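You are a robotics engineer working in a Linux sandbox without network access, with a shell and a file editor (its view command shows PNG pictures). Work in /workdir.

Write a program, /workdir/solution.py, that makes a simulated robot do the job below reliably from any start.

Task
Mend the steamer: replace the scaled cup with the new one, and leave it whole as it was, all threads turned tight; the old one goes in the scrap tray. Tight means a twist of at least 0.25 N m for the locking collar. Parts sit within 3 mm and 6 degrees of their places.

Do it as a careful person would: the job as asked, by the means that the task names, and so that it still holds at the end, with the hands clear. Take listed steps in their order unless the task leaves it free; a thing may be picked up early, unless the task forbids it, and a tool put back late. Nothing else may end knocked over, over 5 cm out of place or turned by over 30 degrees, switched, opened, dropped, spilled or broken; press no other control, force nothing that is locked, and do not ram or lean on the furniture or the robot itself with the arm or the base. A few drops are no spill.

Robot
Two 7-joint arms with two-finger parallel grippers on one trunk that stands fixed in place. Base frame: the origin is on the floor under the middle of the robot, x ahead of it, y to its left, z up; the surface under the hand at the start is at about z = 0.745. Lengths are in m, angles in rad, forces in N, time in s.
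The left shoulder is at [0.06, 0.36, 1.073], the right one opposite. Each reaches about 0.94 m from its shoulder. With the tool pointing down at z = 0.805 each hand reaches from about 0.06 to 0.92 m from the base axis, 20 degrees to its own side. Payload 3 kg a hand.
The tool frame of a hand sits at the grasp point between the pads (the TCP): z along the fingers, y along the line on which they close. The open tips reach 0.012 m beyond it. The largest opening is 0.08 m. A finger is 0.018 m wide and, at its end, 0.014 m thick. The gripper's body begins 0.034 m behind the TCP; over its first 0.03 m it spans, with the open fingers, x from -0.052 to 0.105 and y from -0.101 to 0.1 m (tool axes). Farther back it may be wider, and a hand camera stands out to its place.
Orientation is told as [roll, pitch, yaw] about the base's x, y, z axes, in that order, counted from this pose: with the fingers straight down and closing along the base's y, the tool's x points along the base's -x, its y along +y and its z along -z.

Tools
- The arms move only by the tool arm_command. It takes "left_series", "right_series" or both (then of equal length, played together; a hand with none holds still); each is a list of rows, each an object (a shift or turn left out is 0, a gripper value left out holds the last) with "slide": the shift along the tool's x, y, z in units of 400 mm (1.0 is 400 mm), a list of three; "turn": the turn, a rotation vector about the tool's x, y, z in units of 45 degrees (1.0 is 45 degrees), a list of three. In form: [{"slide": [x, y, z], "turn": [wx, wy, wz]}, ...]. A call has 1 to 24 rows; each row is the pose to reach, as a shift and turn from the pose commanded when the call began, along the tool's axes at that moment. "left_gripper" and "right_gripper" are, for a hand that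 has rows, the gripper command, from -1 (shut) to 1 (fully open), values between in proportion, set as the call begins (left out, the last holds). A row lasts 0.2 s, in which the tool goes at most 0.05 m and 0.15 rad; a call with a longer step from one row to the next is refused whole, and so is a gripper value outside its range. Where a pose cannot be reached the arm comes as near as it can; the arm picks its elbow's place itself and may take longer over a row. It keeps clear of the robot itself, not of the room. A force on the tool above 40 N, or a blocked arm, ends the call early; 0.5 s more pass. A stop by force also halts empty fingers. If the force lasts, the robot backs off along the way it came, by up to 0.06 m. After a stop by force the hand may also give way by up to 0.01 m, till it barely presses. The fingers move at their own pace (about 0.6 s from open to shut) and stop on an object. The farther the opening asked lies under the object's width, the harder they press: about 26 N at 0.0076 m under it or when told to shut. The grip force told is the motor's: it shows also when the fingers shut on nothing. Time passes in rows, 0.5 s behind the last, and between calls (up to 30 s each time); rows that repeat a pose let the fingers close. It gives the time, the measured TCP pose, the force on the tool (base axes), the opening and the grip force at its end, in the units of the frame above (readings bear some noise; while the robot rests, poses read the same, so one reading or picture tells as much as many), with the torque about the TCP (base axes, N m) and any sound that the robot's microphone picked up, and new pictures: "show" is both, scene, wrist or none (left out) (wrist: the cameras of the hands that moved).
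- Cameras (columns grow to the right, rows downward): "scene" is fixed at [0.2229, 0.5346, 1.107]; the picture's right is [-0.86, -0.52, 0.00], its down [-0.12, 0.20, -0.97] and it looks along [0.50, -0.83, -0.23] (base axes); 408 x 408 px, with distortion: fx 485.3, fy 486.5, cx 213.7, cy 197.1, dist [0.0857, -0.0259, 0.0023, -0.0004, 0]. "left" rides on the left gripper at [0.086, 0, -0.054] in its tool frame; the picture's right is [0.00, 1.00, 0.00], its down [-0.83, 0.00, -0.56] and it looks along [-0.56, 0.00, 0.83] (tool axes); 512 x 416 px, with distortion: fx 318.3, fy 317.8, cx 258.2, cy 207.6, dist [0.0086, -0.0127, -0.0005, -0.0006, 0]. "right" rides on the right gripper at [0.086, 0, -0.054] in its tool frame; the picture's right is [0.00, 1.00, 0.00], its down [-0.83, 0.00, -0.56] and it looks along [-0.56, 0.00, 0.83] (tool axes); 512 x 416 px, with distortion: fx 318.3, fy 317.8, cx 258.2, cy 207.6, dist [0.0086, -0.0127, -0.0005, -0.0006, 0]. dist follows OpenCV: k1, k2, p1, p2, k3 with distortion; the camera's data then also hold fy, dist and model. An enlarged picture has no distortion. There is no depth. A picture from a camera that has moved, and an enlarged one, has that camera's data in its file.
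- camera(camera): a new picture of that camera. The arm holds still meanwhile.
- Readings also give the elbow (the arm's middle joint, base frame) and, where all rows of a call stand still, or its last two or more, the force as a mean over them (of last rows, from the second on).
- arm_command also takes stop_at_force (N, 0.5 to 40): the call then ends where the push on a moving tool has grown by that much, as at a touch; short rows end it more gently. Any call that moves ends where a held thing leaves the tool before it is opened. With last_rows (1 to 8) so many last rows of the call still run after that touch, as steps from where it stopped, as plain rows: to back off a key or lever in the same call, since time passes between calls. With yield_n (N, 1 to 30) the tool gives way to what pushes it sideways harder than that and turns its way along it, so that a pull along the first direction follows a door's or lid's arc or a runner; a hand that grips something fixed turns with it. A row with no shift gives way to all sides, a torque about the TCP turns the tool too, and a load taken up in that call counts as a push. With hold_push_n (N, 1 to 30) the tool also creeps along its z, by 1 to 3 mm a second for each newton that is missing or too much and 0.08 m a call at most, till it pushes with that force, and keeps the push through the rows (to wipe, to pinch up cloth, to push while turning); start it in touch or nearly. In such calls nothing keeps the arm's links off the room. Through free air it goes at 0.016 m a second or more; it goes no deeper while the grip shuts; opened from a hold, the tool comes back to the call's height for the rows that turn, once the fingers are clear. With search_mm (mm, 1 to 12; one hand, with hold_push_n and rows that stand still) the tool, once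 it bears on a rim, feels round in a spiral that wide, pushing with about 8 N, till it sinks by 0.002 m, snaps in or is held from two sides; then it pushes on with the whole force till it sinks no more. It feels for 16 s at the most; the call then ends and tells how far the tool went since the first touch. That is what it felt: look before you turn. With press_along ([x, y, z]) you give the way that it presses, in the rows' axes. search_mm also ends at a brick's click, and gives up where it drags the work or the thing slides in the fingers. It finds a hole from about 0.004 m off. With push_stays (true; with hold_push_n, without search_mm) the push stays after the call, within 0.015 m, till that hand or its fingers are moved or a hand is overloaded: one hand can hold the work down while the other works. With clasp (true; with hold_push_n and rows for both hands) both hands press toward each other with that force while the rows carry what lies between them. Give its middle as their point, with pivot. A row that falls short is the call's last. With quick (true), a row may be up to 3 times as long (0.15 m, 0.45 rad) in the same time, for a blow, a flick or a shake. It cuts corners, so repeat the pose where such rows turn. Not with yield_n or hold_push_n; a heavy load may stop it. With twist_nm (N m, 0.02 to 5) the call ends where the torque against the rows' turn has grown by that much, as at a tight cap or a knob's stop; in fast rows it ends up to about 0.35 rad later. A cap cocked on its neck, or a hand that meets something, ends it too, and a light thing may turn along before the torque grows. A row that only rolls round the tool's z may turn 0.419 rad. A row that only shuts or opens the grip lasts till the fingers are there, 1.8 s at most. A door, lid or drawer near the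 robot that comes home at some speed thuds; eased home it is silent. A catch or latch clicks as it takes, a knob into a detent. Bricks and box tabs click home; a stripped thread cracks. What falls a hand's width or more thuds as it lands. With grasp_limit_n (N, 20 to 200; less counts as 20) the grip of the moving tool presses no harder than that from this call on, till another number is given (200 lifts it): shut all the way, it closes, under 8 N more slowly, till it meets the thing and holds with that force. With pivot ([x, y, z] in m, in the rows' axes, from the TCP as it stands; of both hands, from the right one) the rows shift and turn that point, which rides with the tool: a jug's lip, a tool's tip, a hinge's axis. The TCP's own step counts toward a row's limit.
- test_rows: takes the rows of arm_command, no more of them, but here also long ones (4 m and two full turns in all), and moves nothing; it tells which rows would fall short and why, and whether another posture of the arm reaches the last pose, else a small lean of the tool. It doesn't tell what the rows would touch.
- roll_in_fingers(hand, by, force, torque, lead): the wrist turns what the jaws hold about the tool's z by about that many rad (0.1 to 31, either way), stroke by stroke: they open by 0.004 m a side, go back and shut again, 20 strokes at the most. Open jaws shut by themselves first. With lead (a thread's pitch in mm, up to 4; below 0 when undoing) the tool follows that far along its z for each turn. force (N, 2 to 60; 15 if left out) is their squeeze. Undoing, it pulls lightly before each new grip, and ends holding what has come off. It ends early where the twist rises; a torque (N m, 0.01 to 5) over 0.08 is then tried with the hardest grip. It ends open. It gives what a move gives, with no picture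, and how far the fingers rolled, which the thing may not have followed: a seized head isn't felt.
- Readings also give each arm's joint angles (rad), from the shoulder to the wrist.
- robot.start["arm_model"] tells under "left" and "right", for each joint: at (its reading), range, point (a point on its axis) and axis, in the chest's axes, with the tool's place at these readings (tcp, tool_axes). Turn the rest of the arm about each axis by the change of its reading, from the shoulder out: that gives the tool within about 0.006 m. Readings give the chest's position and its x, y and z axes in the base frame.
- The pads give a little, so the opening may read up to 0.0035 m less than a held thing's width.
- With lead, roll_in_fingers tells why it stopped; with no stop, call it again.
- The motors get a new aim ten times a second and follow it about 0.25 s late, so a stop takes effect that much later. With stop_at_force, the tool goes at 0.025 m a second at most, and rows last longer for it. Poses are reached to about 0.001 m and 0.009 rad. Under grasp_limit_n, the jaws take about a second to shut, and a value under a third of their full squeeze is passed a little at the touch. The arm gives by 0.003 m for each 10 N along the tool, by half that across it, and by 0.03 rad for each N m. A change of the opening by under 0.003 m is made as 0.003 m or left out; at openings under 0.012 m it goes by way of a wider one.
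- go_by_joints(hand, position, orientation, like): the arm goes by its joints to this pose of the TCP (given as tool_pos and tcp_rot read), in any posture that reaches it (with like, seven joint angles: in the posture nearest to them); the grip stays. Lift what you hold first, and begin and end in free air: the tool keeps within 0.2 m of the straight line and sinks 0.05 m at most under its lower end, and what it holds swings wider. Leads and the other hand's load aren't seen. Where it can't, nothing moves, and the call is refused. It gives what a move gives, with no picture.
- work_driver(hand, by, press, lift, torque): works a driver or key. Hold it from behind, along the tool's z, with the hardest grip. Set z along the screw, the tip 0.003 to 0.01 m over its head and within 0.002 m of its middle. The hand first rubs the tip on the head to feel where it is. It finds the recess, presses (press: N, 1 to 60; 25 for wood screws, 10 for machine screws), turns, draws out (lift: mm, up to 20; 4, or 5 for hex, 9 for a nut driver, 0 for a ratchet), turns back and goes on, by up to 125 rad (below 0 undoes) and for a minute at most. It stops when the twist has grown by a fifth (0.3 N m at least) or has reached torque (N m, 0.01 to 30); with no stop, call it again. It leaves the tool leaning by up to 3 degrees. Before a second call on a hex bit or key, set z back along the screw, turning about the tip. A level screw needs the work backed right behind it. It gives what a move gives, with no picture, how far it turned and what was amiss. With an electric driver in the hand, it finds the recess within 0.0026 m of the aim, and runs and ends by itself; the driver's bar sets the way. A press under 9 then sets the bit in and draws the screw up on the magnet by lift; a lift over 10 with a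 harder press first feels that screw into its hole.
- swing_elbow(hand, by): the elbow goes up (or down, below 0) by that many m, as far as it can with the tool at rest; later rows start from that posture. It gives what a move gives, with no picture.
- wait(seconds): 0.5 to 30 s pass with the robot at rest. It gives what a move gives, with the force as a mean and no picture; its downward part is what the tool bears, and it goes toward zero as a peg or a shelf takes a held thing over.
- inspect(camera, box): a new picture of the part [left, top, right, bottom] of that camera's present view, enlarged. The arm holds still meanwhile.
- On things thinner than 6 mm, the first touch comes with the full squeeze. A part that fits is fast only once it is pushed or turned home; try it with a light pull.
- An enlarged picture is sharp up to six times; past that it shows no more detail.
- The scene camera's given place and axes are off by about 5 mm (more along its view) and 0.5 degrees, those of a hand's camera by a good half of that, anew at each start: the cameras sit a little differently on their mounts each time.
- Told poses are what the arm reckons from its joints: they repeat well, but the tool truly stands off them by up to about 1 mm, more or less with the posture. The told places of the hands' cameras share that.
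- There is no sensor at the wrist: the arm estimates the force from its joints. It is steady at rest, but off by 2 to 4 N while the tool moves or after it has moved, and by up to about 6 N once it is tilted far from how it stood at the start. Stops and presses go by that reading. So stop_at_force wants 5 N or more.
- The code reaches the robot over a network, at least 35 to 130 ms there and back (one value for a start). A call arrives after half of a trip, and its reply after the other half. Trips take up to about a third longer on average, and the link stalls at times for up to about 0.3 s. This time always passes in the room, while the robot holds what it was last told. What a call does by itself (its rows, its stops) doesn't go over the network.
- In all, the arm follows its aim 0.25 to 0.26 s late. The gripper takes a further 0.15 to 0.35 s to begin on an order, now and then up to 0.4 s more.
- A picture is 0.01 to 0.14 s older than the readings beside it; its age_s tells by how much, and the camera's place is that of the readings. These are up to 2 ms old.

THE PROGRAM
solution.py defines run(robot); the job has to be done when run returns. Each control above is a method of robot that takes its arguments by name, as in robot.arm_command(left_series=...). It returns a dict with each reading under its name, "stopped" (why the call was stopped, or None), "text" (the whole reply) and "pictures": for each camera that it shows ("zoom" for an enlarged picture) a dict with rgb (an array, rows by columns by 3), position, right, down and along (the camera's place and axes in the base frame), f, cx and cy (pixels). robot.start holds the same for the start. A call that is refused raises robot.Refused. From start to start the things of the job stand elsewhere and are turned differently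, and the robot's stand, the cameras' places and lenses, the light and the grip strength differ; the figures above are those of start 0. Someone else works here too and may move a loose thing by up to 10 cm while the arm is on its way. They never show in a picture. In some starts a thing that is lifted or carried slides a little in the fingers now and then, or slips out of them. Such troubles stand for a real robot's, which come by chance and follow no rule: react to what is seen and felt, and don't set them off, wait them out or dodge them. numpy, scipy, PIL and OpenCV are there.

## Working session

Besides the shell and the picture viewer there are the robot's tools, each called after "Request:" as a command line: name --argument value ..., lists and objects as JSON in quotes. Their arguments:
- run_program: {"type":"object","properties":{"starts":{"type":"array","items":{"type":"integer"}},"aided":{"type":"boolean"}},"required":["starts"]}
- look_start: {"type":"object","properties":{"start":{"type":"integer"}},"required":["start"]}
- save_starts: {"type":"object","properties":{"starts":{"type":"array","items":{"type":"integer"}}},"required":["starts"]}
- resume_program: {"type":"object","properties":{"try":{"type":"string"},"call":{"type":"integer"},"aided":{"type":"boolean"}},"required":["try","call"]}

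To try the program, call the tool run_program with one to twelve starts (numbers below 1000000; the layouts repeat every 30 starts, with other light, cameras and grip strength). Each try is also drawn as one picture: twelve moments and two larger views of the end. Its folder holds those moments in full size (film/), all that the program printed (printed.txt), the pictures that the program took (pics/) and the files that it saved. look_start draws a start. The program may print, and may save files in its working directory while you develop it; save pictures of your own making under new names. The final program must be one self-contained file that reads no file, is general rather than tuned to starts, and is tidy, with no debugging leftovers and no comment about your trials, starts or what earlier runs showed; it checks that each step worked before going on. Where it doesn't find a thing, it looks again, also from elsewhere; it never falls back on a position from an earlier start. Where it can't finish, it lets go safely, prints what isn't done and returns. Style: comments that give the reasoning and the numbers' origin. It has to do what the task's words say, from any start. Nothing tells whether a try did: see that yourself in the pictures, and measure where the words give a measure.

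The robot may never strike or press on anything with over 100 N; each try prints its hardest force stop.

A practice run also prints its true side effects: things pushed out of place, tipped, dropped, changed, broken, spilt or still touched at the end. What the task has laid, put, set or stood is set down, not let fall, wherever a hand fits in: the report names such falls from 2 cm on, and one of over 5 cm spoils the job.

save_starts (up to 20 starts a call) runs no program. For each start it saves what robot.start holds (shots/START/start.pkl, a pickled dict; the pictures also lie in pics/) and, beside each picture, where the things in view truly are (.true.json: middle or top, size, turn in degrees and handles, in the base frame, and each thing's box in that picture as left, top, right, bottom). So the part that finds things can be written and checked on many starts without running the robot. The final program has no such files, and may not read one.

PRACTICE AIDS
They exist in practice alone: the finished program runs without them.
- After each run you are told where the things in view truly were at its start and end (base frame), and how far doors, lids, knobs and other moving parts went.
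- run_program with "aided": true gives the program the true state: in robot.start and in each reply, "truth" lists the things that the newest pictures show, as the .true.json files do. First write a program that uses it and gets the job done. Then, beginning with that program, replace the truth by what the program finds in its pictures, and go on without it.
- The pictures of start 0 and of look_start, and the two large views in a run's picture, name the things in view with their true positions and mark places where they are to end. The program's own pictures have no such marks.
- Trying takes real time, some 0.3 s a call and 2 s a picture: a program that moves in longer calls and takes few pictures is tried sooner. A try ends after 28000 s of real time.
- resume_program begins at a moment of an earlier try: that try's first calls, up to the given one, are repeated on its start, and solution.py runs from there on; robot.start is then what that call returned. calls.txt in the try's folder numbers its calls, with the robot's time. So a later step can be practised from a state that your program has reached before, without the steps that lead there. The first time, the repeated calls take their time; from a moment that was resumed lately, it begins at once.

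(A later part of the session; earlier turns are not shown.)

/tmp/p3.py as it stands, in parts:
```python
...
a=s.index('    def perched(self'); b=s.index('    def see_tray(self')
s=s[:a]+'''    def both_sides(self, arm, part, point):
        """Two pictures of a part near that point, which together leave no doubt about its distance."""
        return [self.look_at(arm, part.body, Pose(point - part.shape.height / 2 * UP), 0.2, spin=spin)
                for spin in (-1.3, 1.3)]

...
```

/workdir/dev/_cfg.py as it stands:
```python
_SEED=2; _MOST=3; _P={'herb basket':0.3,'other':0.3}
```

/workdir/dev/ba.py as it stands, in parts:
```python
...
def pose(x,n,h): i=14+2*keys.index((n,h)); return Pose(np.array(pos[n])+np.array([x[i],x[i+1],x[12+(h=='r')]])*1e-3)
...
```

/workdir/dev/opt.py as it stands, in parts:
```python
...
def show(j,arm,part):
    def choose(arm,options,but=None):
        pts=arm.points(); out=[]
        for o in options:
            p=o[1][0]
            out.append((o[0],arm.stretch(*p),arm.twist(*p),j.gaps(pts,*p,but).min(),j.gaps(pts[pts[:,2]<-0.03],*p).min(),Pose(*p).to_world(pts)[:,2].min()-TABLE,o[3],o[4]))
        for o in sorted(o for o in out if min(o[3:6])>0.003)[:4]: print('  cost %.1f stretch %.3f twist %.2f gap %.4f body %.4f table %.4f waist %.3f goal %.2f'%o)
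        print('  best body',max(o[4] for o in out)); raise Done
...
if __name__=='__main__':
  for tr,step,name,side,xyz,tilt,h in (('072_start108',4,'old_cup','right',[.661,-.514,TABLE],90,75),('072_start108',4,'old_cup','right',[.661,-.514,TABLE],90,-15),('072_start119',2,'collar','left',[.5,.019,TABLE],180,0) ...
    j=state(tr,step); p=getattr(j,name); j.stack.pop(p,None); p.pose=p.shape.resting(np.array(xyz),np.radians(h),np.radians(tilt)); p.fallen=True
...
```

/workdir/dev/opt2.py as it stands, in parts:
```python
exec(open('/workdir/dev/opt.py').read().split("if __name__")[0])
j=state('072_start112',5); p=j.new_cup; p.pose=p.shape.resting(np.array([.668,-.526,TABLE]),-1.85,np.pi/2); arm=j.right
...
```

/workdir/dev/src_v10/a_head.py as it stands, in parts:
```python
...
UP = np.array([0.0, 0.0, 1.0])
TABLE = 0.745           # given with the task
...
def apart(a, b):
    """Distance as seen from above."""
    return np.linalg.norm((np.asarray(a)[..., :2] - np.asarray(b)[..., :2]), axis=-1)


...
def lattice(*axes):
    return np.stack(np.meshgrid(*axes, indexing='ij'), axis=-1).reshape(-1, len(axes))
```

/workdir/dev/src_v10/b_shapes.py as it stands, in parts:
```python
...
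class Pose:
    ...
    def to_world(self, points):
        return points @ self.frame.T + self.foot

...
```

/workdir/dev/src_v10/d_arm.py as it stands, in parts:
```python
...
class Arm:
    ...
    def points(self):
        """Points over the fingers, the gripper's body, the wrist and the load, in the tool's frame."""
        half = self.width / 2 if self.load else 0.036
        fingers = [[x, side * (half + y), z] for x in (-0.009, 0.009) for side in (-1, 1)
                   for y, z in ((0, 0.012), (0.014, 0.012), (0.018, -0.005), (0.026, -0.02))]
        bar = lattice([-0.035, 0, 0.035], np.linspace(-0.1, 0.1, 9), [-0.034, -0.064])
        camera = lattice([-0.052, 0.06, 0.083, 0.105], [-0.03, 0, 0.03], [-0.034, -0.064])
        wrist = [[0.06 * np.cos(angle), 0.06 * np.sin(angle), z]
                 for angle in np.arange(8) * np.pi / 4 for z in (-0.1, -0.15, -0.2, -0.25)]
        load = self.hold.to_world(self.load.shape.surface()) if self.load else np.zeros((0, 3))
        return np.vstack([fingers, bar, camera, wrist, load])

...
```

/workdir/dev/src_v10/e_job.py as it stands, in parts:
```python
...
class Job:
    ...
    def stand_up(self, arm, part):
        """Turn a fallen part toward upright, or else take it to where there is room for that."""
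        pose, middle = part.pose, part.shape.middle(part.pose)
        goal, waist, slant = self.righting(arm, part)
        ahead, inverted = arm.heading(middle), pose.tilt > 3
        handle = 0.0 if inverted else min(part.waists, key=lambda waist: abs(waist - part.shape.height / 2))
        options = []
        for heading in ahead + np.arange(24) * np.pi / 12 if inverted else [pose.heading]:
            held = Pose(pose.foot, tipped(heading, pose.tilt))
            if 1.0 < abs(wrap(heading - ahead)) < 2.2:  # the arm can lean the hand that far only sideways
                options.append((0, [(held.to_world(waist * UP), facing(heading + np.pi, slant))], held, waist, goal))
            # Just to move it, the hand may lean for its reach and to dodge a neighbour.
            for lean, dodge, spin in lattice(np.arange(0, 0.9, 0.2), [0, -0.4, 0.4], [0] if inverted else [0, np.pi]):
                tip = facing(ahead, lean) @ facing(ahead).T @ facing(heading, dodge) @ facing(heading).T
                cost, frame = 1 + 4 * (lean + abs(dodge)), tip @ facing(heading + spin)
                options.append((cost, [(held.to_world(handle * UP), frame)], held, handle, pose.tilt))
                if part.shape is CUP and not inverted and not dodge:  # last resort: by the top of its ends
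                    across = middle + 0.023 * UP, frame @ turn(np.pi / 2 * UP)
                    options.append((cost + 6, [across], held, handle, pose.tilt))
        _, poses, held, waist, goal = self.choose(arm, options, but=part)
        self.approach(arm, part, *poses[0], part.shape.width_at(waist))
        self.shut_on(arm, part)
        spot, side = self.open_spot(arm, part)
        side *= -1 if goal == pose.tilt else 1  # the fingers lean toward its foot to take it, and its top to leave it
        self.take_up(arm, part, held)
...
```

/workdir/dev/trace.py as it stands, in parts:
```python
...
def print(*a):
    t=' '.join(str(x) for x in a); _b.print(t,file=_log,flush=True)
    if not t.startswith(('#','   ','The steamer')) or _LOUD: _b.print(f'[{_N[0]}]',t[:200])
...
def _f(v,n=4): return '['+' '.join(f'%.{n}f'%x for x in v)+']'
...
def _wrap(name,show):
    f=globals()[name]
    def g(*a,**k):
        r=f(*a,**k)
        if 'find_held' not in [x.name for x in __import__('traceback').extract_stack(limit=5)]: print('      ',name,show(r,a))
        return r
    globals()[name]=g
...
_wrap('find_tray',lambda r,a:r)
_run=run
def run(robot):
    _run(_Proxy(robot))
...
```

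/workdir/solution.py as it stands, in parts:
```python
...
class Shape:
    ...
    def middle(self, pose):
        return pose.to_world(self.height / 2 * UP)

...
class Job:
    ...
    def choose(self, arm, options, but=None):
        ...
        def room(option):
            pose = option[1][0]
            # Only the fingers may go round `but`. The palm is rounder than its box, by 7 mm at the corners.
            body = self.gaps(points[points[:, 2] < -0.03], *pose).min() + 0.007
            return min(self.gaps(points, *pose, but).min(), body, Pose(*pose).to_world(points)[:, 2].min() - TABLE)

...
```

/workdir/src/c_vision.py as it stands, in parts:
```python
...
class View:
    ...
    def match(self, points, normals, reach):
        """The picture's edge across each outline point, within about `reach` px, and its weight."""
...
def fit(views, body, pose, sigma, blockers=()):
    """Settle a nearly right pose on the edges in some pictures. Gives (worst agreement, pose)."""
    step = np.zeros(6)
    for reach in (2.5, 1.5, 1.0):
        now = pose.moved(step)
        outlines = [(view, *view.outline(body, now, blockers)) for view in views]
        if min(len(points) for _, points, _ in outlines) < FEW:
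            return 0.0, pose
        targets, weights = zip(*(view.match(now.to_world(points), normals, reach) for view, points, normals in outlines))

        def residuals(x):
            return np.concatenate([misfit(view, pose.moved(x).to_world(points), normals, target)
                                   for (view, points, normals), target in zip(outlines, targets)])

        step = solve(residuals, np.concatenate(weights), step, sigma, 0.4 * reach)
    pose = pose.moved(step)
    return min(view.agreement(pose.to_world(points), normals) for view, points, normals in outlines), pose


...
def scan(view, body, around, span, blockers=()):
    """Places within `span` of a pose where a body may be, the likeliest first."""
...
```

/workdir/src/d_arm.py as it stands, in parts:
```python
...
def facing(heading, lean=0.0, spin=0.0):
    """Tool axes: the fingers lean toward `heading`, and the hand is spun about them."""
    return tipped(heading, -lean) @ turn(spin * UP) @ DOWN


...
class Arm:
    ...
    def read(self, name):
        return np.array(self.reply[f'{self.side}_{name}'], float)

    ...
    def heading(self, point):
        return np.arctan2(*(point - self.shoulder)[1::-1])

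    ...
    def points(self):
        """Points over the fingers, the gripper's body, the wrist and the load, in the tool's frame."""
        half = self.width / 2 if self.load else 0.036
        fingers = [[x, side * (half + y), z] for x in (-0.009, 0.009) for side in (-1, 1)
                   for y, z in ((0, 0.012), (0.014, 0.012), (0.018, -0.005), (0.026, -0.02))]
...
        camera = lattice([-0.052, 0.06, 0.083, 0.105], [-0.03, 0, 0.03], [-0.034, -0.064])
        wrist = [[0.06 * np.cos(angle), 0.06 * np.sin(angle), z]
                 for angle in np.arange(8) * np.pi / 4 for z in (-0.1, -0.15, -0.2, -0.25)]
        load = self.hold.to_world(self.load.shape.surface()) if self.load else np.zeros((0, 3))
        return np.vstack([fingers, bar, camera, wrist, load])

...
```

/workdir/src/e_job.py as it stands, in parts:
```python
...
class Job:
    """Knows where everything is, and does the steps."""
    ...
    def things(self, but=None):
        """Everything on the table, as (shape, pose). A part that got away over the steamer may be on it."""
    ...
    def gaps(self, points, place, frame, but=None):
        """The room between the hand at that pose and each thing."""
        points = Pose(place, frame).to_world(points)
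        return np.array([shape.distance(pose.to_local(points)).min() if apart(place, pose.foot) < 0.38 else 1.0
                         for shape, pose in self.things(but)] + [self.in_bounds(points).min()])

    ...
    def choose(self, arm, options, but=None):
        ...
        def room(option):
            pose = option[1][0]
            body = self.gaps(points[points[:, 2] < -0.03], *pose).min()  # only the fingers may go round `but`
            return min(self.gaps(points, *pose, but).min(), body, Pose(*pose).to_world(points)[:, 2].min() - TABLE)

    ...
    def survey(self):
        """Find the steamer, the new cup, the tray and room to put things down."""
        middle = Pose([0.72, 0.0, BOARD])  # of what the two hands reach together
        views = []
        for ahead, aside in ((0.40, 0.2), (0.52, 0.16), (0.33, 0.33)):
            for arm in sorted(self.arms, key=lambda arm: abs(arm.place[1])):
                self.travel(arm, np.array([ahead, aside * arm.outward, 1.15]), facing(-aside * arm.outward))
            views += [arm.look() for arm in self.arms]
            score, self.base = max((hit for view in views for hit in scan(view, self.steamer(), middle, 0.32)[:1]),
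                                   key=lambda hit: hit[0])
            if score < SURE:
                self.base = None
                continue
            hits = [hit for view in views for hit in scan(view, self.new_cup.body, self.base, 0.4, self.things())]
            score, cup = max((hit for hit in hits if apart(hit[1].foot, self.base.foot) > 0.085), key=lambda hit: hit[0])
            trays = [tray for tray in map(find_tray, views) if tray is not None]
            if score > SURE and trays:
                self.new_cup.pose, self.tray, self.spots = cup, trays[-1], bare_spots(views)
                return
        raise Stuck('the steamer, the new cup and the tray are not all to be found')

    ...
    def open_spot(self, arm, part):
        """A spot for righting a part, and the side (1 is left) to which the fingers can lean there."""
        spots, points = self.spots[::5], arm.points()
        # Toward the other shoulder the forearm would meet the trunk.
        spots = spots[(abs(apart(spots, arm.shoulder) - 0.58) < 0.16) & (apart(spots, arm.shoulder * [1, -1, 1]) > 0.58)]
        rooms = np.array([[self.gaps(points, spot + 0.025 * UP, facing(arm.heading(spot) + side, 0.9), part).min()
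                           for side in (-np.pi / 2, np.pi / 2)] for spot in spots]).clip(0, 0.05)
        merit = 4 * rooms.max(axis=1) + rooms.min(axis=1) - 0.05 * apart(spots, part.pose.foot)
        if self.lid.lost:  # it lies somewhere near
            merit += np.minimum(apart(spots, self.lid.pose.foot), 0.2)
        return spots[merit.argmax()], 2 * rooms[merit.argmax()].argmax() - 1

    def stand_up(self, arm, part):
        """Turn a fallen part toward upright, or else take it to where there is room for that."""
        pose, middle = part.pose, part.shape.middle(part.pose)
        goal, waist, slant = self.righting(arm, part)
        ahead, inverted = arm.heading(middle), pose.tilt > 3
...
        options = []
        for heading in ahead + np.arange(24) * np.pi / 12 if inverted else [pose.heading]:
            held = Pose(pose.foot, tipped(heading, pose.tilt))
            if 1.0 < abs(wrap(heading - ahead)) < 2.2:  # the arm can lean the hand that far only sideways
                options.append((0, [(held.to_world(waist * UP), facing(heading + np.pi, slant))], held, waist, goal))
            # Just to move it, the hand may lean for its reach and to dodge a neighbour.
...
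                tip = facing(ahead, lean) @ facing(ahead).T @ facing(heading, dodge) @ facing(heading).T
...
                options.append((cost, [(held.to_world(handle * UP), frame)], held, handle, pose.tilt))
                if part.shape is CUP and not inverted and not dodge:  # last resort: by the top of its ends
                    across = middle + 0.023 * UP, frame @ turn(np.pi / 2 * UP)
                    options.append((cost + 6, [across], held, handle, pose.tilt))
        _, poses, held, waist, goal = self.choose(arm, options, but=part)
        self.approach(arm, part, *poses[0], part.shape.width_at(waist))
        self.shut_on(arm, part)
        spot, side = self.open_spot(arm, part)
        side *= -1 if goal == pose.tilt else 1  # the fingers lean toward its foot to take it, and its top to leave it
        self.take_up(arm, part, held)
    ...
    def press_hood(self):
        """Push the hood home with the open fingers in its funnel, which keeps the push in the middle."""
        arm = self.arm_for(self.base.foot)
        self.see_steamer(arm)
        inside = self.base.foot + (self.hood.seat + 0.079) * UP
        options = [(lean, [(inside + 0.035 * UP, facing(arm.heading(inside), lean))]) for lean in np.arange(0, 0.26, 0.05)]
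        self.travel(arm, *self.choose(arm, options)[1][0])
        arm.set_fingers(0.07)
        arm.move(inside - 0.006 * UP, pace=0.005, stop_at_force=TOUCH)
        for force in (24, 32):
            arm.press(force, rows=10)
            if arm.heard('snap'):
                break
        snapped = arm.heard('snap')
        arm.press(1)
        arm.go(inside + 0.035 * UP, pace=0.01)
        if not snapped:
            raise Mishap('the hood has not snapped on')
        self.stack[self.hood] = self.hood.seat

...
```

```bash
cd /workdir; grep -n "palm\|body = self.gaps" src/e_job.py; python3 - <<'E'
import sys; sys.path.insert(0,'dev'); from ed import *
sub(J,'''            # Only the fingers may go round `but`. The palm is rounder than its box, by 7 mm at the corners.
            body = self.gaps(points[points[:, 2] < -0.03], *pose).min() + 0.007
''','''            body = self.gaps(points[points[:, 2] < -0.03], *pose).min()  # only the fingers may go round `but`
''')
sub(A,"bar = lattice([-0.035, 0, 0.035], np.linspace(-0.1, 0.1, 9), [-0.034, -0.064])","bar = lattice(np.linspace(-0.035, 0.035, 5), np.linspace(-0.1, 0.1, 9), [-0.034, -0.064])")
sub(J,'''        handle = 0.0 if inverted else min(part.waists, key=lambda waist: abs(waist - part.shape.height / 2))
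''','''        handles = [0.0] if inverted else part.waists
''')
sub(J,'''            for lean, dodge, spin in lattice(np.arange(0, 0.9, 0.2), [0, -0.4, 0.4], [0] if inverted else [0, np.pi]):
                tip = facing(ahead, lean) @ facing(ahead).T @ facing(heading, dodge) @ facing(heading).T
                cost, frame = 2 + 4 * (lean + abs(dodge)), tip @ facing(heading + spin)
                options.append((cost, [(held.to_world(handle * UP), frame)], held, handle, pose.tilt))
''','''            spins = [0] if inverted else [0, np.pi]
            for lean, dodge, spin, handle in lattice(np.arange(0, 0.9, 0.2), [0, -0.4, 0.4], spins, handles):
                tip = facing(ahead, lean) @ facing(ahead).T @ facing(heading, dodge) @ facing(heading).T
                cost = 2 + 4 * (lean + abs(dodge)) + 30 * abs(handle - part.shape.height / 2)
                frame = tip @ facing(heading + spin)
                options.append((cost, [(held.to_world(handle * UP), frame)], held, handle, pose.tilt))
''')
s=open('dev/opt.py').read()
s=s.replace("for o in sorted(out)[:5]","for o in sorted(o for o in out if min(o[3:6])>0.003)[:4]")
s=s.replace("('072_start108',4,'old_cup','right',[.661,-.514,TABLE],90,57),","('072_start108',4,'old_cup','right',[.661,-.514,TABLE],90,75),('072_start108',4,'old_cup','right',[.661,-.514,TABLE],90,-15),('072_start119',2,'collar','left',[.5,.019,TABLE],180,0),('072_start119',2,'hood','left',[.5,.019,TABLE],67,0),('072_start119',2,'basket','left',[.5,.019,TABLE],63,-30),('072_start119',2,'lid','left',[.5,.019,TABLE],136,-30),")
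open('dev/opt.py','w').write(s)
E
OMP_NUM_THREADS=1 python3 dev/opt.py | cut -c1-130
```

```text
144:            # Only the fingers may go round `but`. The palm is rounder than its box, by 7 mm at the corners.
145:            body = self.gaps(points[points[:, 2] < -0.03], *pose).min() + 0.007
072_start108 [0.71121189 0.00737541 0.75350453] [ 0.6225 -0.26    0.7575] ahead -0.25084255213141254 (np.float64(0.0), np.float64(
  cost 0.0 stretch 0.553 twist -2.39 gap 0.0392 body 0.0067 table 0.0109 waist 0.044 goal 0.00
  cost 2.0 stretch 0.540 twist -2.37 gap 0.0735 body 0.0080 table 0.0140 waist 0.027 goal 1.57
  cost 2.0 stretch 0.540 twist 0.77 gap 0.0295 body 0.0080 table 0.0140 waist 0.027 goal 1.57
  cost 2.5 stretch 0.540 twist -2.34 gap 0.0626 body 0.0080 table 0.0140 waist 0.010 goal 1.57
  best body 0.031000000000000038
072_start108 [0.71121189 0.00737541 0.75350453] [ 0.6225 -0.26    0.7575] ahead -0.25084255213141254 (np.float64(0.0), np.float64(
  cost 2.0 stretch 0.540 twist -0.80 gap 0.0330 body 0.0080 table 0.0140 waist 0.027 goal 1.57
  cost 2.0 stretch 0.540 twist 2.35 gap 0.0330 body 0.0080 table 0.0140 waist 0.027 goal 1.57
  cost 2.5 stretch 0.524 twist -0.80 gap 0.0374 body 0.0080 table 0.0140 waist 0.010 goal 1.57
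  cost 2.5 stretch 0.524 twist 2.34 gap 0.0374 body 0.0080 table 0.0140 waist 0.010 goal 1.57
  best body 0.031000000000000038
072_start119 [0.76057515 0.01021491 0.75284914] [ 0.67375 -0.26125  0.7575 ] ahead -0.6593100683328579 (np.float64(1.78), np.float
  cost 0.0 stretch 0.434 twist -0.26 gap 0.1033 body 0.0108 table 0.0401 waist 0.007 goal 1.78
  cost 0.0 stretch 0.434 twist 1.83 gap 0.1672 body 0.0108 table 0.0401 waist 0.007 goal 1.78
  cost 0.0 stretch 0.459 twist -0.52 gap 0.0935 body 0.0108 table 0.0401 waist 0.007 goal 1.78
  cost 0.0 stretch 0.459 twist 2.09 gap 0.1533 body 0.0108 table 0.0401 waist 0.007 goal 1.78
  best body 0.03400000000000002
072_start119 [0.76057515 0.01021491 0.75284914] [ 0.67375 -0.26125  0.7575 ] ahead -0.6593100683328579 (np.float64(0.5), np.float6
  best body 0.009039878723705104
072_start119 [0.76057515 0.01021491 0.75284914] [ 0.67375 -0.26125  0.7575 ] ahead -0.6593100683328579 (np.float64(0.0), np.float6
  cost 2.1 stretch 0.475 twist -2.22 gap 0.0968 body 0.0082 table 0.0171 waist 0.022 goal 1.10
  cost 2.1 stretch 0.475 twist 0.92 gap 0.1376 body 0.0082 table 0.0171 waist 0.022 goal 1.10
  cost 2.5 stretch 0.465 twist -2.22 gap 0.1054 body 0.0041 table 0.0112 waist 0.009 goal 1.10
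  cost 2.5 stretch 0.465 twist 0.92 gap 0.1482 body 0.0041 table 0.0112 waist 0.009 goal 1.10
  best body 0.014060910063666356
072_start119 [0.76057515 0.01021491 0.75284914] [ 0.67375 -0.26125  0.7575 ] ahead -0.6593100683328579 (np.float64(1.4000000000000
  cost 2.2 stretch 0.475 twist -2.22 gap 0.0969 body 0.0152 table 0.0062 waist 0.007 goal 2.37
  cost 2.2 stretch 0.475 twist 0.92 gap 0.1381 body 0.0152 table 0.0062 waist 0.007 goal 2.37
  cost 3.0 stretch 0.442 twist -2.22 gap 0.1065 body 0.0185 table 0.0033 waist 0.007 goal 2.37
  cost 3.0 stretch 0.442 twist 0.92 gap 0.1454 body 0.0185 table 0.0033 waist 0.007 goal 2.37
  best body 0.026465810304794894
072_start112 [ 0.6600506  -0.03877209  0.75474302] [ 0.575  -0.3125  0.7575] ahead -0.2665303680972598 (np.float64(0.0), np.float6
  cost 2.0 stretch 0.550 twist -2.37 gap 0.0564 body 0.0080 table 0.0140 waist 0.027 goal 1.57
  cost 2.0 stretch 0.550 twist 0.77 gap 0.0564 body 0.0080 table 0.0140 waist 0.027 goal 1.57
  cost 2.5 stretch 0.550 twist -2.40 gap 0.0517 body 0.0080 table 0.0140 waist 0.010 goal 1.57
  cost 2.5 stretch 0.550 twist 0.75 gap 0.0517 body 0.0080 table 0.0140 waist 0.010 goal 1.57
  best body 0.031000000000000038
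072_start119 [0.76057515 0.01021491 0.75284914] [ 0.67375 -0.26125  0.7575 ] ahead -0.6032298529246848 (np.float64(0.0), np.float6
  cost 4.1 stretch 0.619 twist -2.09 gap 0.0040 body 0.0038 table 0.0141 waist 0.053 goal 1.78
  cost 4.1 stretch 0.619 twist 1.05 gap 0.0538 body 0.0038 table 0.0141 waist 0.053 goal 1.78
  cost 5.3 stretch 0.417 twist 1.07 gap 0.1442 body 0.0046 table 0.0046 waist 0.007 goal 1.78
  cost 5.3 stretch 0.417 twist -2.07 gap 0.1150 body 0.0046 table 0.0159 waist 0.007 goal 1.78
  best body 0.019590371615434594
072_start120 [ 0.76016746 -0.09193094  0.75306535] [ 0.67    -0.35625  0.7575 ] ahead 0.3644798748180562 (np.float64(0.0), np.floa
  cost 4.1 stretch 0.545 twist -0.34 gap 0.0594 body 0.0038 table 0.0141 waist 0.053 goal 1.78
  cost 4.1 stretch 0.545 twist 2.80 gap 0.0241 body 0.0038 table 0.0141 waist 0.053 goal 1.78
  cost 5.3 stretch 0.359 twist -0.29 gap 0.0394 body 0.0048 table 0.0066 waist 0.007 goal 1.78
  cost 5.3 stretch 0.359 twist 2.86 gap 0.0394 body 0.0048 table 0.0189 waist 0.007 goal 1.78
  best body 0.016346974653824876
```

```bash
cd /workdir; cp -r src dev/src_v11; python3 - <<'E'
import re
J='/workdir/src/e_job.py'
s=open(J).read()
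s,n=re.subn(r"^ *(if part\.fallen: )?print\('! .*\n","",s,flags=re.M); print(n)
open(J,'w').write(s)
t=open('/workdir/dev/trace.py').read()
t=t.replace("_run=run\n",'''_see=Job.see_part
def _see2(job,arm,part):
    _see(job,arm,part)
    if part.fallen and part.pose: print('! fallen',part.name,part.shape.middle(part.pose).round(3),np.degrees([part.pose.tilt,part.pose.heading]).round())
Job.see_part=_see2
_wrap('find_askew',lambda r,a:'%.2f %s tilt %.0f'%(r[0],_f(a[1].middle(r[1])),np.degrees(r[1].tilt)))
_wrap('likeliest',lambda r,a:r[1] and '%.2f %s tilt %.0f'%(r[0],_f(a[1][0][0].middle(r[1])),np.degrees(r[1].tilt)))
_run=run
''',1)
open('/workdir/dev/trace.py','w').write(t)
E
dev/build.sh; awk 'length>120{print FILENAME": "FNR": "length}' src/*.py; python3 -m pyflakes solution.py 2>&1 | head; python3 - <<'E'
import ast,re,collections
s=open('/workdir/solution.py').read(); t=ast.parse(s)
names=[n.name for n in ast.walk(t) if isinstance(n,(ast.FunctionDef,ast.ClassDef))]+[n.id for n in ast.walk(t) if isinstance(n,ast.Name) and isinstance(n.ctx,ast.Store)]+[n.attr for n in ast.walk(t) if isinstance(n,ast.Attribute) and isinstance(n.ctx,ast.Store)]
print([n for n in set(names) if len(re.findall(r'\b'+n+r'\b',s))<2])
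for f in ast.walk(t):
    if isinstance(f,ast.FunctionDef):
        st={n.id for n in ast.walk(f) if isinstance(n,ast.Name) and isinstance(n.ctx,ast.Store)}|{a.arg for a in f.args.args}
        ld={n.id for n in ast.walk(f) if isinstance(n,ast.Name) and isinstance(n.ctx,ast.Load)}
        u=st-ld-{'_','self'}
        if u: print(f.name,u)
E
grep -n "print(" solution.py; cat dev/build.sh
```

```text
5
src/c_vision.py: 128: 121
src/e_job.py: 333: 121
src/e_job.py: 475: 121
src/e_job.py: 752: 123
python3.13: No module named pyflakes
[]
1541:                print(f'{name}: {trouble}')
1543:                print(f'{name}: {trouble}')
1558:    print('Not done: ' + '; '.join(left) if left else 'The steamer is mended, and the scaled cup is in the tray.')
#!/bin/bash
cd /workdir; cat src/[a-e]_*.py "$@" > solution.py; python3 -m pyflakes solution.py 2>/dev/null; python3 -c "import ast;ast.parse(open('solution.py').read())"
```

```bash
cd /workdir; python3 - <<'E'
import sys; sys.path.insert(0,'dev'); from ed import *
sub(V,'''        targets, weights = zip(*(view.match(now.to_world(points), normals, reach) for view, points, normals in outlines))
''','''        matches = [view.match(now.to_world(points), normals, reach) for view, points, normals in outlines]
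        targets, weights = zip(*matches)
''')
sub(J,'''            hits = [hit for view in views for hit in scan(view, self.new_cup.body, self.base, 0.4, self.things())]
            score, cup = max((hit for hit in hits if apart(hit[1].foot, self.base.foot) > 0.085), key=lambda hit: hit[0])
''','''            hits = [hit for view in views for hit in scan(view, self.new_cup.body, self.base, 0.4, self.things())
                    if apart(hit[1].foot, self.base.foot) > 0.085]
            score, cup = max(hits, key=lambda hit: hit[0])
''')
sub(J,'''        spots, points = self.spots[::5], arm.points()
        # Toward the other shoulder the forearm would meet the trunk.
        spots = spots[(abs(apart(spots, arm.shoulder) - 0.58) < 0.16) & (apart(spots, arm.shoulder * [1, -1, 1]) > 0.58)]
''','''        spots, points = self.spots[::5], arm.points()
        spots = spots[abs(apart(spots, arm.shoulder) - 0.58) < 0.16]
        spots = spots[apart(spots, arm.shoulder * [1, -1, 1]) > 0.58]  # nearer, the forearm would meet the trunk
''')
sub(J,'''        options = [(lean, [(inside + 0.035 * UP, facing(arm.heading(inside), lean))]) for lean in np.arange(0, 0.26, 0.05)]
''','''        options = [(lean, [(inside + 0.035 * UP, facing(arm.heading(inside), lean))])
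                   for lean in np.arange(0, 0.26, 0.05)]
''')
E
awk 'length>120{print FILENAME": "FNR": "length}' src/*.py; time OMP_NUM_THREADS=1 python3 dev/dry.py | tail -32 | cut -c1-170; echo "_SEED=3; _MOST=2; _P={'herb basket':0.25,'other':0.25}" > dev/_cfg.py; dev/build.sh dev/trace.py dev/drop2.py dev/_cfg.py
```

```text
0 ('r', 0.051, 0.69, 0.16) [2.7, 1.5, 2.7, 3.5, 3.5] 0.01 0.69 
1 ('r', 0.007, 0.697, 0.64) [2.7, 1.9, 2.5, 3.5, 3.4] 0.01 0.715 
2 ('l', 0.025, 0.553, 0.0) [2.7, 1.1, 2.7, 3.5, 3.5] 0.011 0.692 
3 ('l', 0.021, 0.644, 0.0) [2.7, 1.2, 4.1, 3.5, 3.3] 0.011 0.664 
4 ('l', 0.073, 0.58, 0.0) [2.7, 1.3, 5.8, 3.5, 3.3] 0.011 0.677 
5 ('l', 0.082, 0.571, 0.0) [2.7, 1.2, 5.8, 3.5, 3.3] 0.011 0.677 
6 ('l', 0.021, 0.699, 0.08) [2.4, 1.4, 2.5, 3.3, 3.4] 0.011 0.709 
7 ('l', 0.035, 0.54, 0.0) [2.7, 1.1, 2.7, 3.5, 3.3] 0.011 0.692 
8 ('l', 0.088, 0.452, 0.0) [2.7, 1.2, 3.3, 3.6, 3.4] 0.01 0.649 
9 ('l', 0.024, 0.593, 0.0) [2.7, 1.2, 2.7, 3.6, 4.3] 0.011 0.661 
10 ('l', 0.024, 0.542, 0.0) [2.7, 1.1, 3.3, 3.5, 4.0] 0.011 0.685 
11 ('l', 0.018, 0.616, 0.0) [2.7, 1.4, 3.0, 3.5, 3.8] 0.011 0.687 
12 ('l', 0.034, 0.497, 0.0) [2.7, 1.2, 3.1, 3.5, 6.7] 0.011 0.656 
13 ('l', 0.043, 0.531, 0.0) [2.7, 1.2, 2.7, 3.5, 3.6] 0.011 0.692 
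14 ('l', 0.029, 0.577, 0.0) [2.7, 1.2, 2.7, 3.6, 3.7] 0.011 0.661 
15 ('l', 0.064, 0.517, 0.24) [2.7, 1.2, 2.7, 3.5, 3.5] 0.01 0.698 
16 ('l', 0.047, 0.49, 0.0) [2.7, 1.2, 3.1, 3.5, 6.6] 0.011 0.656 
17 ('l', 0.04, 0.587, 0.0) [2.7, 1.3, 2.7, 3.5, 3.3] 0.011 0.701 
18 ('l', 0.038, 0.53, 0.0) [2.7, 1.1, 2.7, 3.6, 3.3] 0.011 0.661 
19 ('l', 0.027, 0.641, 0.16) [2.7, 1.3, 2.7, 3.5, 3.4] 0.01 0.689 
20 ('r', 0.019, 0.671, 0.0) [2.7, 1.3, 4.6, 3.4, 3.3] 0.011 0.671 
21 ('l', 0.092, 0.603, 0.16) [2.7, 1.2, 2.7, 3.5, 3.5] 0.01 0.689 
22 ('l', 0.022, 0.551, 0.08) [2.7, 1.1, 4.7, 3.4, 3.3] 0.011 0.617 
23 ('r', 0.023, 0.685, 0.0) [2.7, 1.4, 4.0, 3.2, 3.3] 0.011 0.689 
24 ('l', 0.03, 0.566, 0.0) [2.7, 1.2, 3.0, 3.5, 4.4] 0.011 0.687 
25 ('l', 0.027, 0.615, 0.0) [2.7, 1.3, 4.7, 3.4, 3.3] 0.011 0.635 
26 ('r', 0.032, 0.693, 0.24) [2.7, 1.6, 2.7, 3.6, 3.5] 0.01 0.693 
27 ('l', 0.061, 0.602, 0.0) [2.7, 1.3, 2.7, 3.6, 5.9] 0.011 0.661 
28 ('l', 0.064, 0.577, 0.16) [2.7, 1.2, 2.7, 3.5, 3.5] 0.01 0.689 
29 ('l', 0.029, 0.588, 0.0) [2.7, 1.2, 2.7, 3.5, 5.9] 0.011 0.701 
mean [2.69 1.27 3.27 3.49 3.88] min gap 0.01
real	0m32.355s
user	1m1.012s
sys	0m0.156s
```

Request:
run_program --starts '[121,123,124,125,126,127,128,129,130,111]' --aided true

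```text
start 121: the program ran to its end; ended at 526 s after 320 calls; force stops 0; side effects: none; picture: runs/076_start121/film.png
truly, at the start (base frame, m): new cup middle [0.818, 0.026, 0.781], turned 142.0 degrees; vent lid middle [0.81, -0.09, 0.872], turned -90.0 degrees; locking collar middle [0.81, -0.09, 0.866], turned -90.0 degrees; face hood middle [0.81, -0.09, 0.935], turned -90.0 degrees; scrap top [0.725, -0.365, 0.758], turned -90.0 degrees; scrap tray middle [0.725, -0.365, 0.765], turned -90.0 degrees
truly, at the end (base frame, m): new cup middle [0.818, 0.026, 0.781], turned 142.0 degrees; herb basket middle [0.582, -0.021, 0.759], turned -75.0 degrees; vent lid middle [0.582, -0.021, 0.78], turned -75.0 degrees; locking collar middle [0.582, 0.159, 0.781], turned -69.0 degrees; face hood middle [0.582, -0.222, 0.789], turned -96.0 degrees; scaled cup middle [0.726, -0.363, 0.785], turned 77.0 degrees; scrap top [0.725, -0.365, 0.758], turned -90.0 degrees
[116] ! drop scaled cup [0.001 0.001 0.097]
[117] scrap the scaled cup: the scaled cup slipped out of the fingers
[143] ! fallen scaled cup [ 0.802 -0.241  0.779] [180.   0.]
[165] ! fallen scaled cup [ 0.469 -0.459  0.77 ] [180.   1.]
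[188] ! fallen scaled cup [ 0.477 -0.462  0.77 ] [90. 77.]
[242] put on the new cup: the new cup is not to be found
[257] put on the new cup: the new cup is not to be found
[272] put on the new cup: the new cup is not to be found
[287] put on the new cup: the new cup is not to be found
[303] put on the new cup: the new cup is not to be found
[318] put on the new cup: the new cup is not to be found
[320] Not done: put on the new cup; put on the herb basket; put on the locking collar; tighten the collar; put on the face hood; press the hood home; check the work

start 123: the program ran to its end; ended at 679 s after 406 calls; force stops 0; side effects: none; picture: runs/076_start123/film.png
truly, at the start (base frame, m): new cup middle [0.714, 0.036, 0.781], turned 124.0 degrees; vent lid middle [0.66, -0.09, 0.872], turned -90.0 degrees; locking collar middle [0.66, -0.09, 0.866], turned -90.0 degrees; face hood middle [0.66, -0.09, 0.935], turned -90.0 degrees; scrap top [0.575, -0.365, 0.758], turned -90.0 degrees; scrap tray middle [0.575, -0.365, 0.765], turned -90.0 degrees
truly, at the end (base frame, m): new cup middle [0.663, -0.088, 0.826], turned 157.0 degrees; vent lid middle [0.663, -0.088, 0.872], turned -93.0 degrees; locking collar middle [0.663, -0.088, 0.866], turned 2.0 degrees; face hood middle [0.663, -0.088, 0.935], turned -104.0 degrees; scaled cup middle [0.576, -0.361, 0.785], turned -114.0 degrees; scrap top [0.576, -0.364, 0.758], turned -90.0 degrees
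[73] ! drop locking collar [-0.001  0.     0.146]
[74] take off the locking collar: the locking collar slipped out of the fingers
[100] ! fallen locking collar [0.532 0.074 0.786] [102. -55.]
[130] ! drop locking collar [-0.043 -0.325  0.11 ]
[131] take off the locking collar: the locking collar slipped out of the fingers
[148] ! fallen locking collar [ 0.596 -0.386  0.804] [ 18. 180.]
[362] put on the face hood: the face hood is no longer where it was

start 124: the program ran to its end; ended at 923 s after 460 calls; force stops 0; side effects: none; picture: runs/076_start124/film.png
truly, at the start (base frame, m): new cup middle [0.702, 0.187, 0.781], turned -81.0 degrees; vent lid middle [0.71, -0.04, 0.872], turned -90.0 degrees; locking collar middle [0.71, -0.04, 0.866], turned -90.0 degrees; face hood middle [0.71, -0.04, 0.935], turned -90.0 degrees; scrap top [0.625, -0.315, 0.758], turned -90.0 degrees; scrap tray middle [0.625, -0.315, 0.765], turned -90.0 degrees
truly, at the end (base frame, m): new cup middle [0.712, -0.035, 0.826], turned -103.0 degrees; vent lid middle [0.712, -0.035, 0.872], turned -98.0 degrees; locking collar middle [0.713, -0.035, 0.866], turned -104.0 degrees; face hood middle [0.713, -0.035, 0.935], turned -152.0 degrees; scaled cup middle [0.625, -0.312, 0.785], turned -108.0 degrees; scrap top [0.626, -0.315, 0.758], turned -90.0 degrees
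[150] put on the new cup: the new cup is no longer where it was
[186] put on the herb basket: the herb basket slipped out of the fingers
[195] ! fallen herb basket [0.494 0.017 0.759] [0. 0.]
[228] ! drop locking collar [-0.227  0.215  0.015]
[229] put on the locking collar: the locking collar slipped out of the fingers
[246] ! fallen locking collar [0.494 0.151 0.782] [ 0. -3.]
[316] ! drop face hood [-0.083 -0.039  0.161]
[317] put on the face hood: the face hood slipped out of the fingers
[350] ! fallen face hood [ 0.341 -0.049  0.791] [180.  -4.]
[360] put on the face hood: the face hood slipped out of the fingers
[373] ! fallen face hood [ 0.339 -0.049  0.791] [180.   8.]
[409] ! fallen face hood [ 0.42  -0.098  0.788] [ 67. -51.]

start 125: the program ran to its end; ended at 587 s after 357 calls; force stops 1, the hardest at 40 N; side effects: none; picture: runs/076_start125/film.png
truly, at the start (base frame, m): new cup middle [0.695, 0.196, 0.781], turned -55.0 degrees; vent lid middle [0.71, -0.04, 0.872], turned -90.0 degrees; locking collar middle [0.71, -0.04, 0.866], turned -90.0 degrees; face hood middle [0.71, -0.04, 0.935], turned -90.0 degrees; scrap top [0.625, -0.315, 0.758], turned -90.0 degrees
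truly, at the end (base frame, m): new cup middle [0.714, -0.038, 0.826], turned -78.0 degrees; vent lid middle [0.714, -0.038, 0.872], turned -93.0 degrees; locking collar middle [0.715, -0.037, 0.866], turned -96.0 degrees; face hood middle [0.715, -0.037, 0.935], turned -85.0 degrees; scaled cup middle [0.624, -0.312, 0.785], turned -110.0 degrees; scrap top [0.626, -0.314, 0.758], turned -90.0 degrees
[151] put on the new cup: the new cup slipped out of the fingers
[160] ! fallen new cup [0.695 0.198 0.78 ] [ 0. -3.]
[187] put on the herb basket: the herb basket slipped out of the fingers
[196] ! fallen herb basket [0.589 0.081 0.768] [0. 1.]
[229] ! drop locking collar [-0.178  0.07   0.015]
[230] put on the locking collar: the locking collar slipped out of the fingers
[239] ! fallen locking collar [0.555 0.02  0.79 ] [ 0. -1.]

start 126: the program ran to its end; ended at 492 s after 278 calls; force stops 0; side effects: none; picture: runs/076_start126/film.png
truly, at the start (base frame, m): new cup middle [0.85, 0.25, 0.781], turned -178.0 degrees; vent lid middle [0.81, 0.11, 0.872], turned -90.0 degrees; locking collar middle [0.81, 0.11, 0.866], turned -90.0 degrees; face hood middle [0.81, 0.11, 0.935], turned -90.0 degrees; scrap top [0.725, -0.165, 0.758], turned -90.0 degrees; scrap tray middle [0.725, -0.165, 0.765], turned -90.0 degrees
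truly, at the end (base frame, m): new cup middle [0.85, 0.25, 0.781], turned -178.0 degrees; herb basket middle [0.587, 0.112, 0.759], turned -94.0 degrees; vent lid middle [0.587, 0.112, 0.78], turned -94.0 degrees; locking collar middle [0.519, -0.06, 0.781], turned -19.0 degrees; face hood middle [0.789, 0.49, 0.789], turned -161.0 degrees; scaled cup middle [0.724, -0.162, 0.785], turned -107.0 degrees; scrap top [0.725, -0.165, 0.758], turned -90.0 degrees
[31] ! drop face hood [-0.003  0.05   0.158]
[32] take off the face hood: the face hood slipped out of the fingers
[51] ! fallen face hood [0.703 0.11  0.797] [  67. -135.]
[188] put on the new cup: the new cup is not to be found
[205] put on the new cup: the new cup is not to be found
[222] put on the new cup: the new cup is not to be found
[239] put on the new cup: the new cup is not to be found
[256] put on the new cup: the new cup is not to be found
[273] put on the new cup: the new cup is not to be found
[275] clear the hands: the right arm was stopped: stopped in row 8 (right hand): the arm was blocked; the commanded pose is now the measured one
[278] Not done: put on the new cup; put on the herb basket; put on the locking collar; tighten the collar; put on the face hood; press the hood home; check the work

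start 127: the program ran to its end; ended at 179 s after 153 calls; force stops 0; side effects: none; picture: runs/076_start127/film.png
truly, at the start (base frame, m): new cup middle [0.676, 0.255, 0.781], turned 97.0 degrees; vent lid middle [0.76, 0.11, 0.872], turned -90.0 degrees; locking collar middle [0.76, 0.11, 0.866], turned -90.0 degrees; face hood middle [0.76, 0.11, 0.935], turned -90.0 degrees; scrap top [0.675, -0.165, 0.758], turned -90.0 degrees; scrap tray middle [0.675, -0.165, 0.765], turned -90.0 degrees
truly, at the end (base frame, m): new cup middle [0.676, 0.255, 0.781], turned 97.0 degrees; vent lid middle [0.76, 0.109, 0.872], turned -90.0 degrees; locking collar middle [0.76, 0.11, 0.866], turned -90.0 degrees; face hood middle [0.799, 0.465, 0.789], turned -56.0 degrees; scrap top [0.675, -0.165, 0.758], turned -90.0 degrees
[39] take off the face hood: something is in the way where the face hood was to stand
[49] take off the face hood: something is in the way where the face hood was to stand
[59] take off the face hood: something is in the way where the face hood was to stand
[69] take off the face hood: something is in the way where the face hood was to stand
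[79] take off the face hood: something is in the way where the face hood was to stand
[89] take off the face hood: something is in the way where the face hood was to stand
[99] clear the hands: something is in the way where the face hood was to stand
[109] clear the hands: something is in the way where the face hood was to stand
[119] clear the hands: something is in the way where the face hood was to stand
[129] clear the hands: something is in the way where the face hood was to stand
[139] clear the hands: something is in the way where the face hood was to stand
[149] clear the hands: something is in the way where the face hood was to stand
[153] Not done: take off the face hood; take off the locking collar; take off the herb basket; scrap the scaled cup; put on the new cup; put on the herb basket; put on the locking collar; tighten the collar

start 128: the program ran to its end; ended at 487 s after 298 calls; force stops 1, the hardest at 40 N; side effects: none; picture: runs/076_start128/film.png
truly, at the start (base frame, m): new cup middle [0.596, 0.345, 0.781], turned 152.0 degrees; vent lid middle [0.66, 0.11, 0.872], turned -90.0 degrees; locking collar middle [0.66, 0.11, 0.866], turned -90.0 degrees; face hood middle [0.66, 0.11, 0.935], turned -90.0 degrees; scrap top [0.575, -0.165, 0.758], turned -90.0 degrees; scrap tray middle [0.575, -0.165, 0.765], turned -90.0 degrees
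truly, at the end (base frame, m): vent lid middle [0.664, 0.108, 0.872], turned -87.0 degrees; locking collar middle [0.664, 0.109, 0.866], turned -2.0 degrees; face hood middle [0.664, 0.109, 0.935], turned -65.0 degrees; scaled cup middle [0.575, -0.164, 0.785], turned -111.0 degrees; scrap top [0.576, -0.166, 0.758], turned -90.0 degrees
[32] ! drop face hood [-0.119 -0.016  0.017]
[33] take off the face hood: the face hood slipped out of the fingers
[50] ! fallen face hood [0.507 0.092 0.796] [0. 0.]

start 129: the program ran to its end; ended at 547 s after 327 calls; force stops 0; side effects: none; picture: runs/076_start129/film.png
truly, at the start (base frame, m): new cup middle [0.714, 0.179, 0.781], turned 0.0 degrees; vent lid middle [0.71, 0.01, 0.872], turned -90.0 degrees; locking collar middle [0.71, 0.01, 0.866], turned -90.0 degrees; face hood middle [0.71, 0.01, 0.935], turned -90.0 degrees; scrap top [0.625, -0.265, 0.758], turned -90.0 degrees; scrap tray middle [0.625, -0.265, 0.765], turned -90.0 degrees
truly, at the end (base frame, m): vent lid middle [0.714, 0.009, 0.872], turned -87.0 degrees; locking collar middle [0.714, 0.008, 0.866], turned -7.0 degrees; face hood middle [0.714, 0.008, 0.935], turned -94.0 degrees; scaled cup middle [0.624, -0.263, 0.785], turned -109.0 degrees; scrap top [0.626, -0.266, 0.758], turned -90.0 degrees
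[151] put on the new cup: the new cup is no longer where it was
[187] ! drop herb basket [-0.219  0.002  0.016]
[188] put on the herb basket: the herb basket slipped out of the fingers
[205] ! fallen herb basket [0.513 0.008 0.759] [ 0. -1.]

start 130: the program ran to its end; ended at 414 s after 280 calls; force stops 0; side effects: none; picture: runs/076_start130/film.png
truly, at the start (base frame, m): new cup middle [0.673, 0.229, 0.781], turned 90.0 degrees; vent lid middle [0.71, 0.11, 0.872], turned -90.0 degrees; locking collar middle [0.71, 0.11, 0.866], turned -90.0 degrees; face hood middle [0.71, 0.11, 0.935], turned -90.0 degrees; scrap top [0.625, -0.165, 0.758], turned -90.0 degrees; scrap tray middle [0.625, -0.165, 0.765], turned -90.0 degrees
truly, at the end (base frame, m): vent lid middle [0.716, 0.107, 0.872], turned -92.0 degrees; locking collar middle [0.715, 0.108, 0.866], turned -7.0 degrees; face hood middle [0.715, 0.108, 0.935], turned -89.0 degrees; scaled cup middle [0.627, -0.161, 0.785], turned -111.0 degrees; scrap top [0.626, -0.165, 0.758], turned -90.0 degrees

start 111: the program ran to its end; ended at 457 s after 302 calls; force stops 0; side effects: none; picture: runs/076_start111/film.png
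truly, at the start (base frame, m): new cup middle [0.762, 0.203, 0.781], turned 108.0 degrees; vent lid middle [0.76, -0.04, 0.872], turned -90.0 degrees; locking collar middle [0.76, -0.04, 0.866], turned -90.0 degrees; face hood middle [0.76, -0.04, 0.935], turned -90.0 degrees; scrap top [0.675, -0.315, 0.758], turned -90.0 degrees; scrap tray middle [0.675, -0.315, 0.765], turned -90.0 degrees
truly, at the end (base frame, m): new cup middle [0.764, -0.04, 0.826], turned 89.0 degrees; vent lid middle [0.764, -0.04, 0.872], turned -95.0 degrees; locking collar middle [0.765, -0.039, 0.866], turned -104.0 degrees; face hood middle [0.765, -0.039, 0.935], turned -89.0 degrees; scaled cup middle [0.676, -0.312, 0.785], turned -109.0 degrees; scrap top [0.676, -0.315, 0.758], turned -90.0 degrees
```

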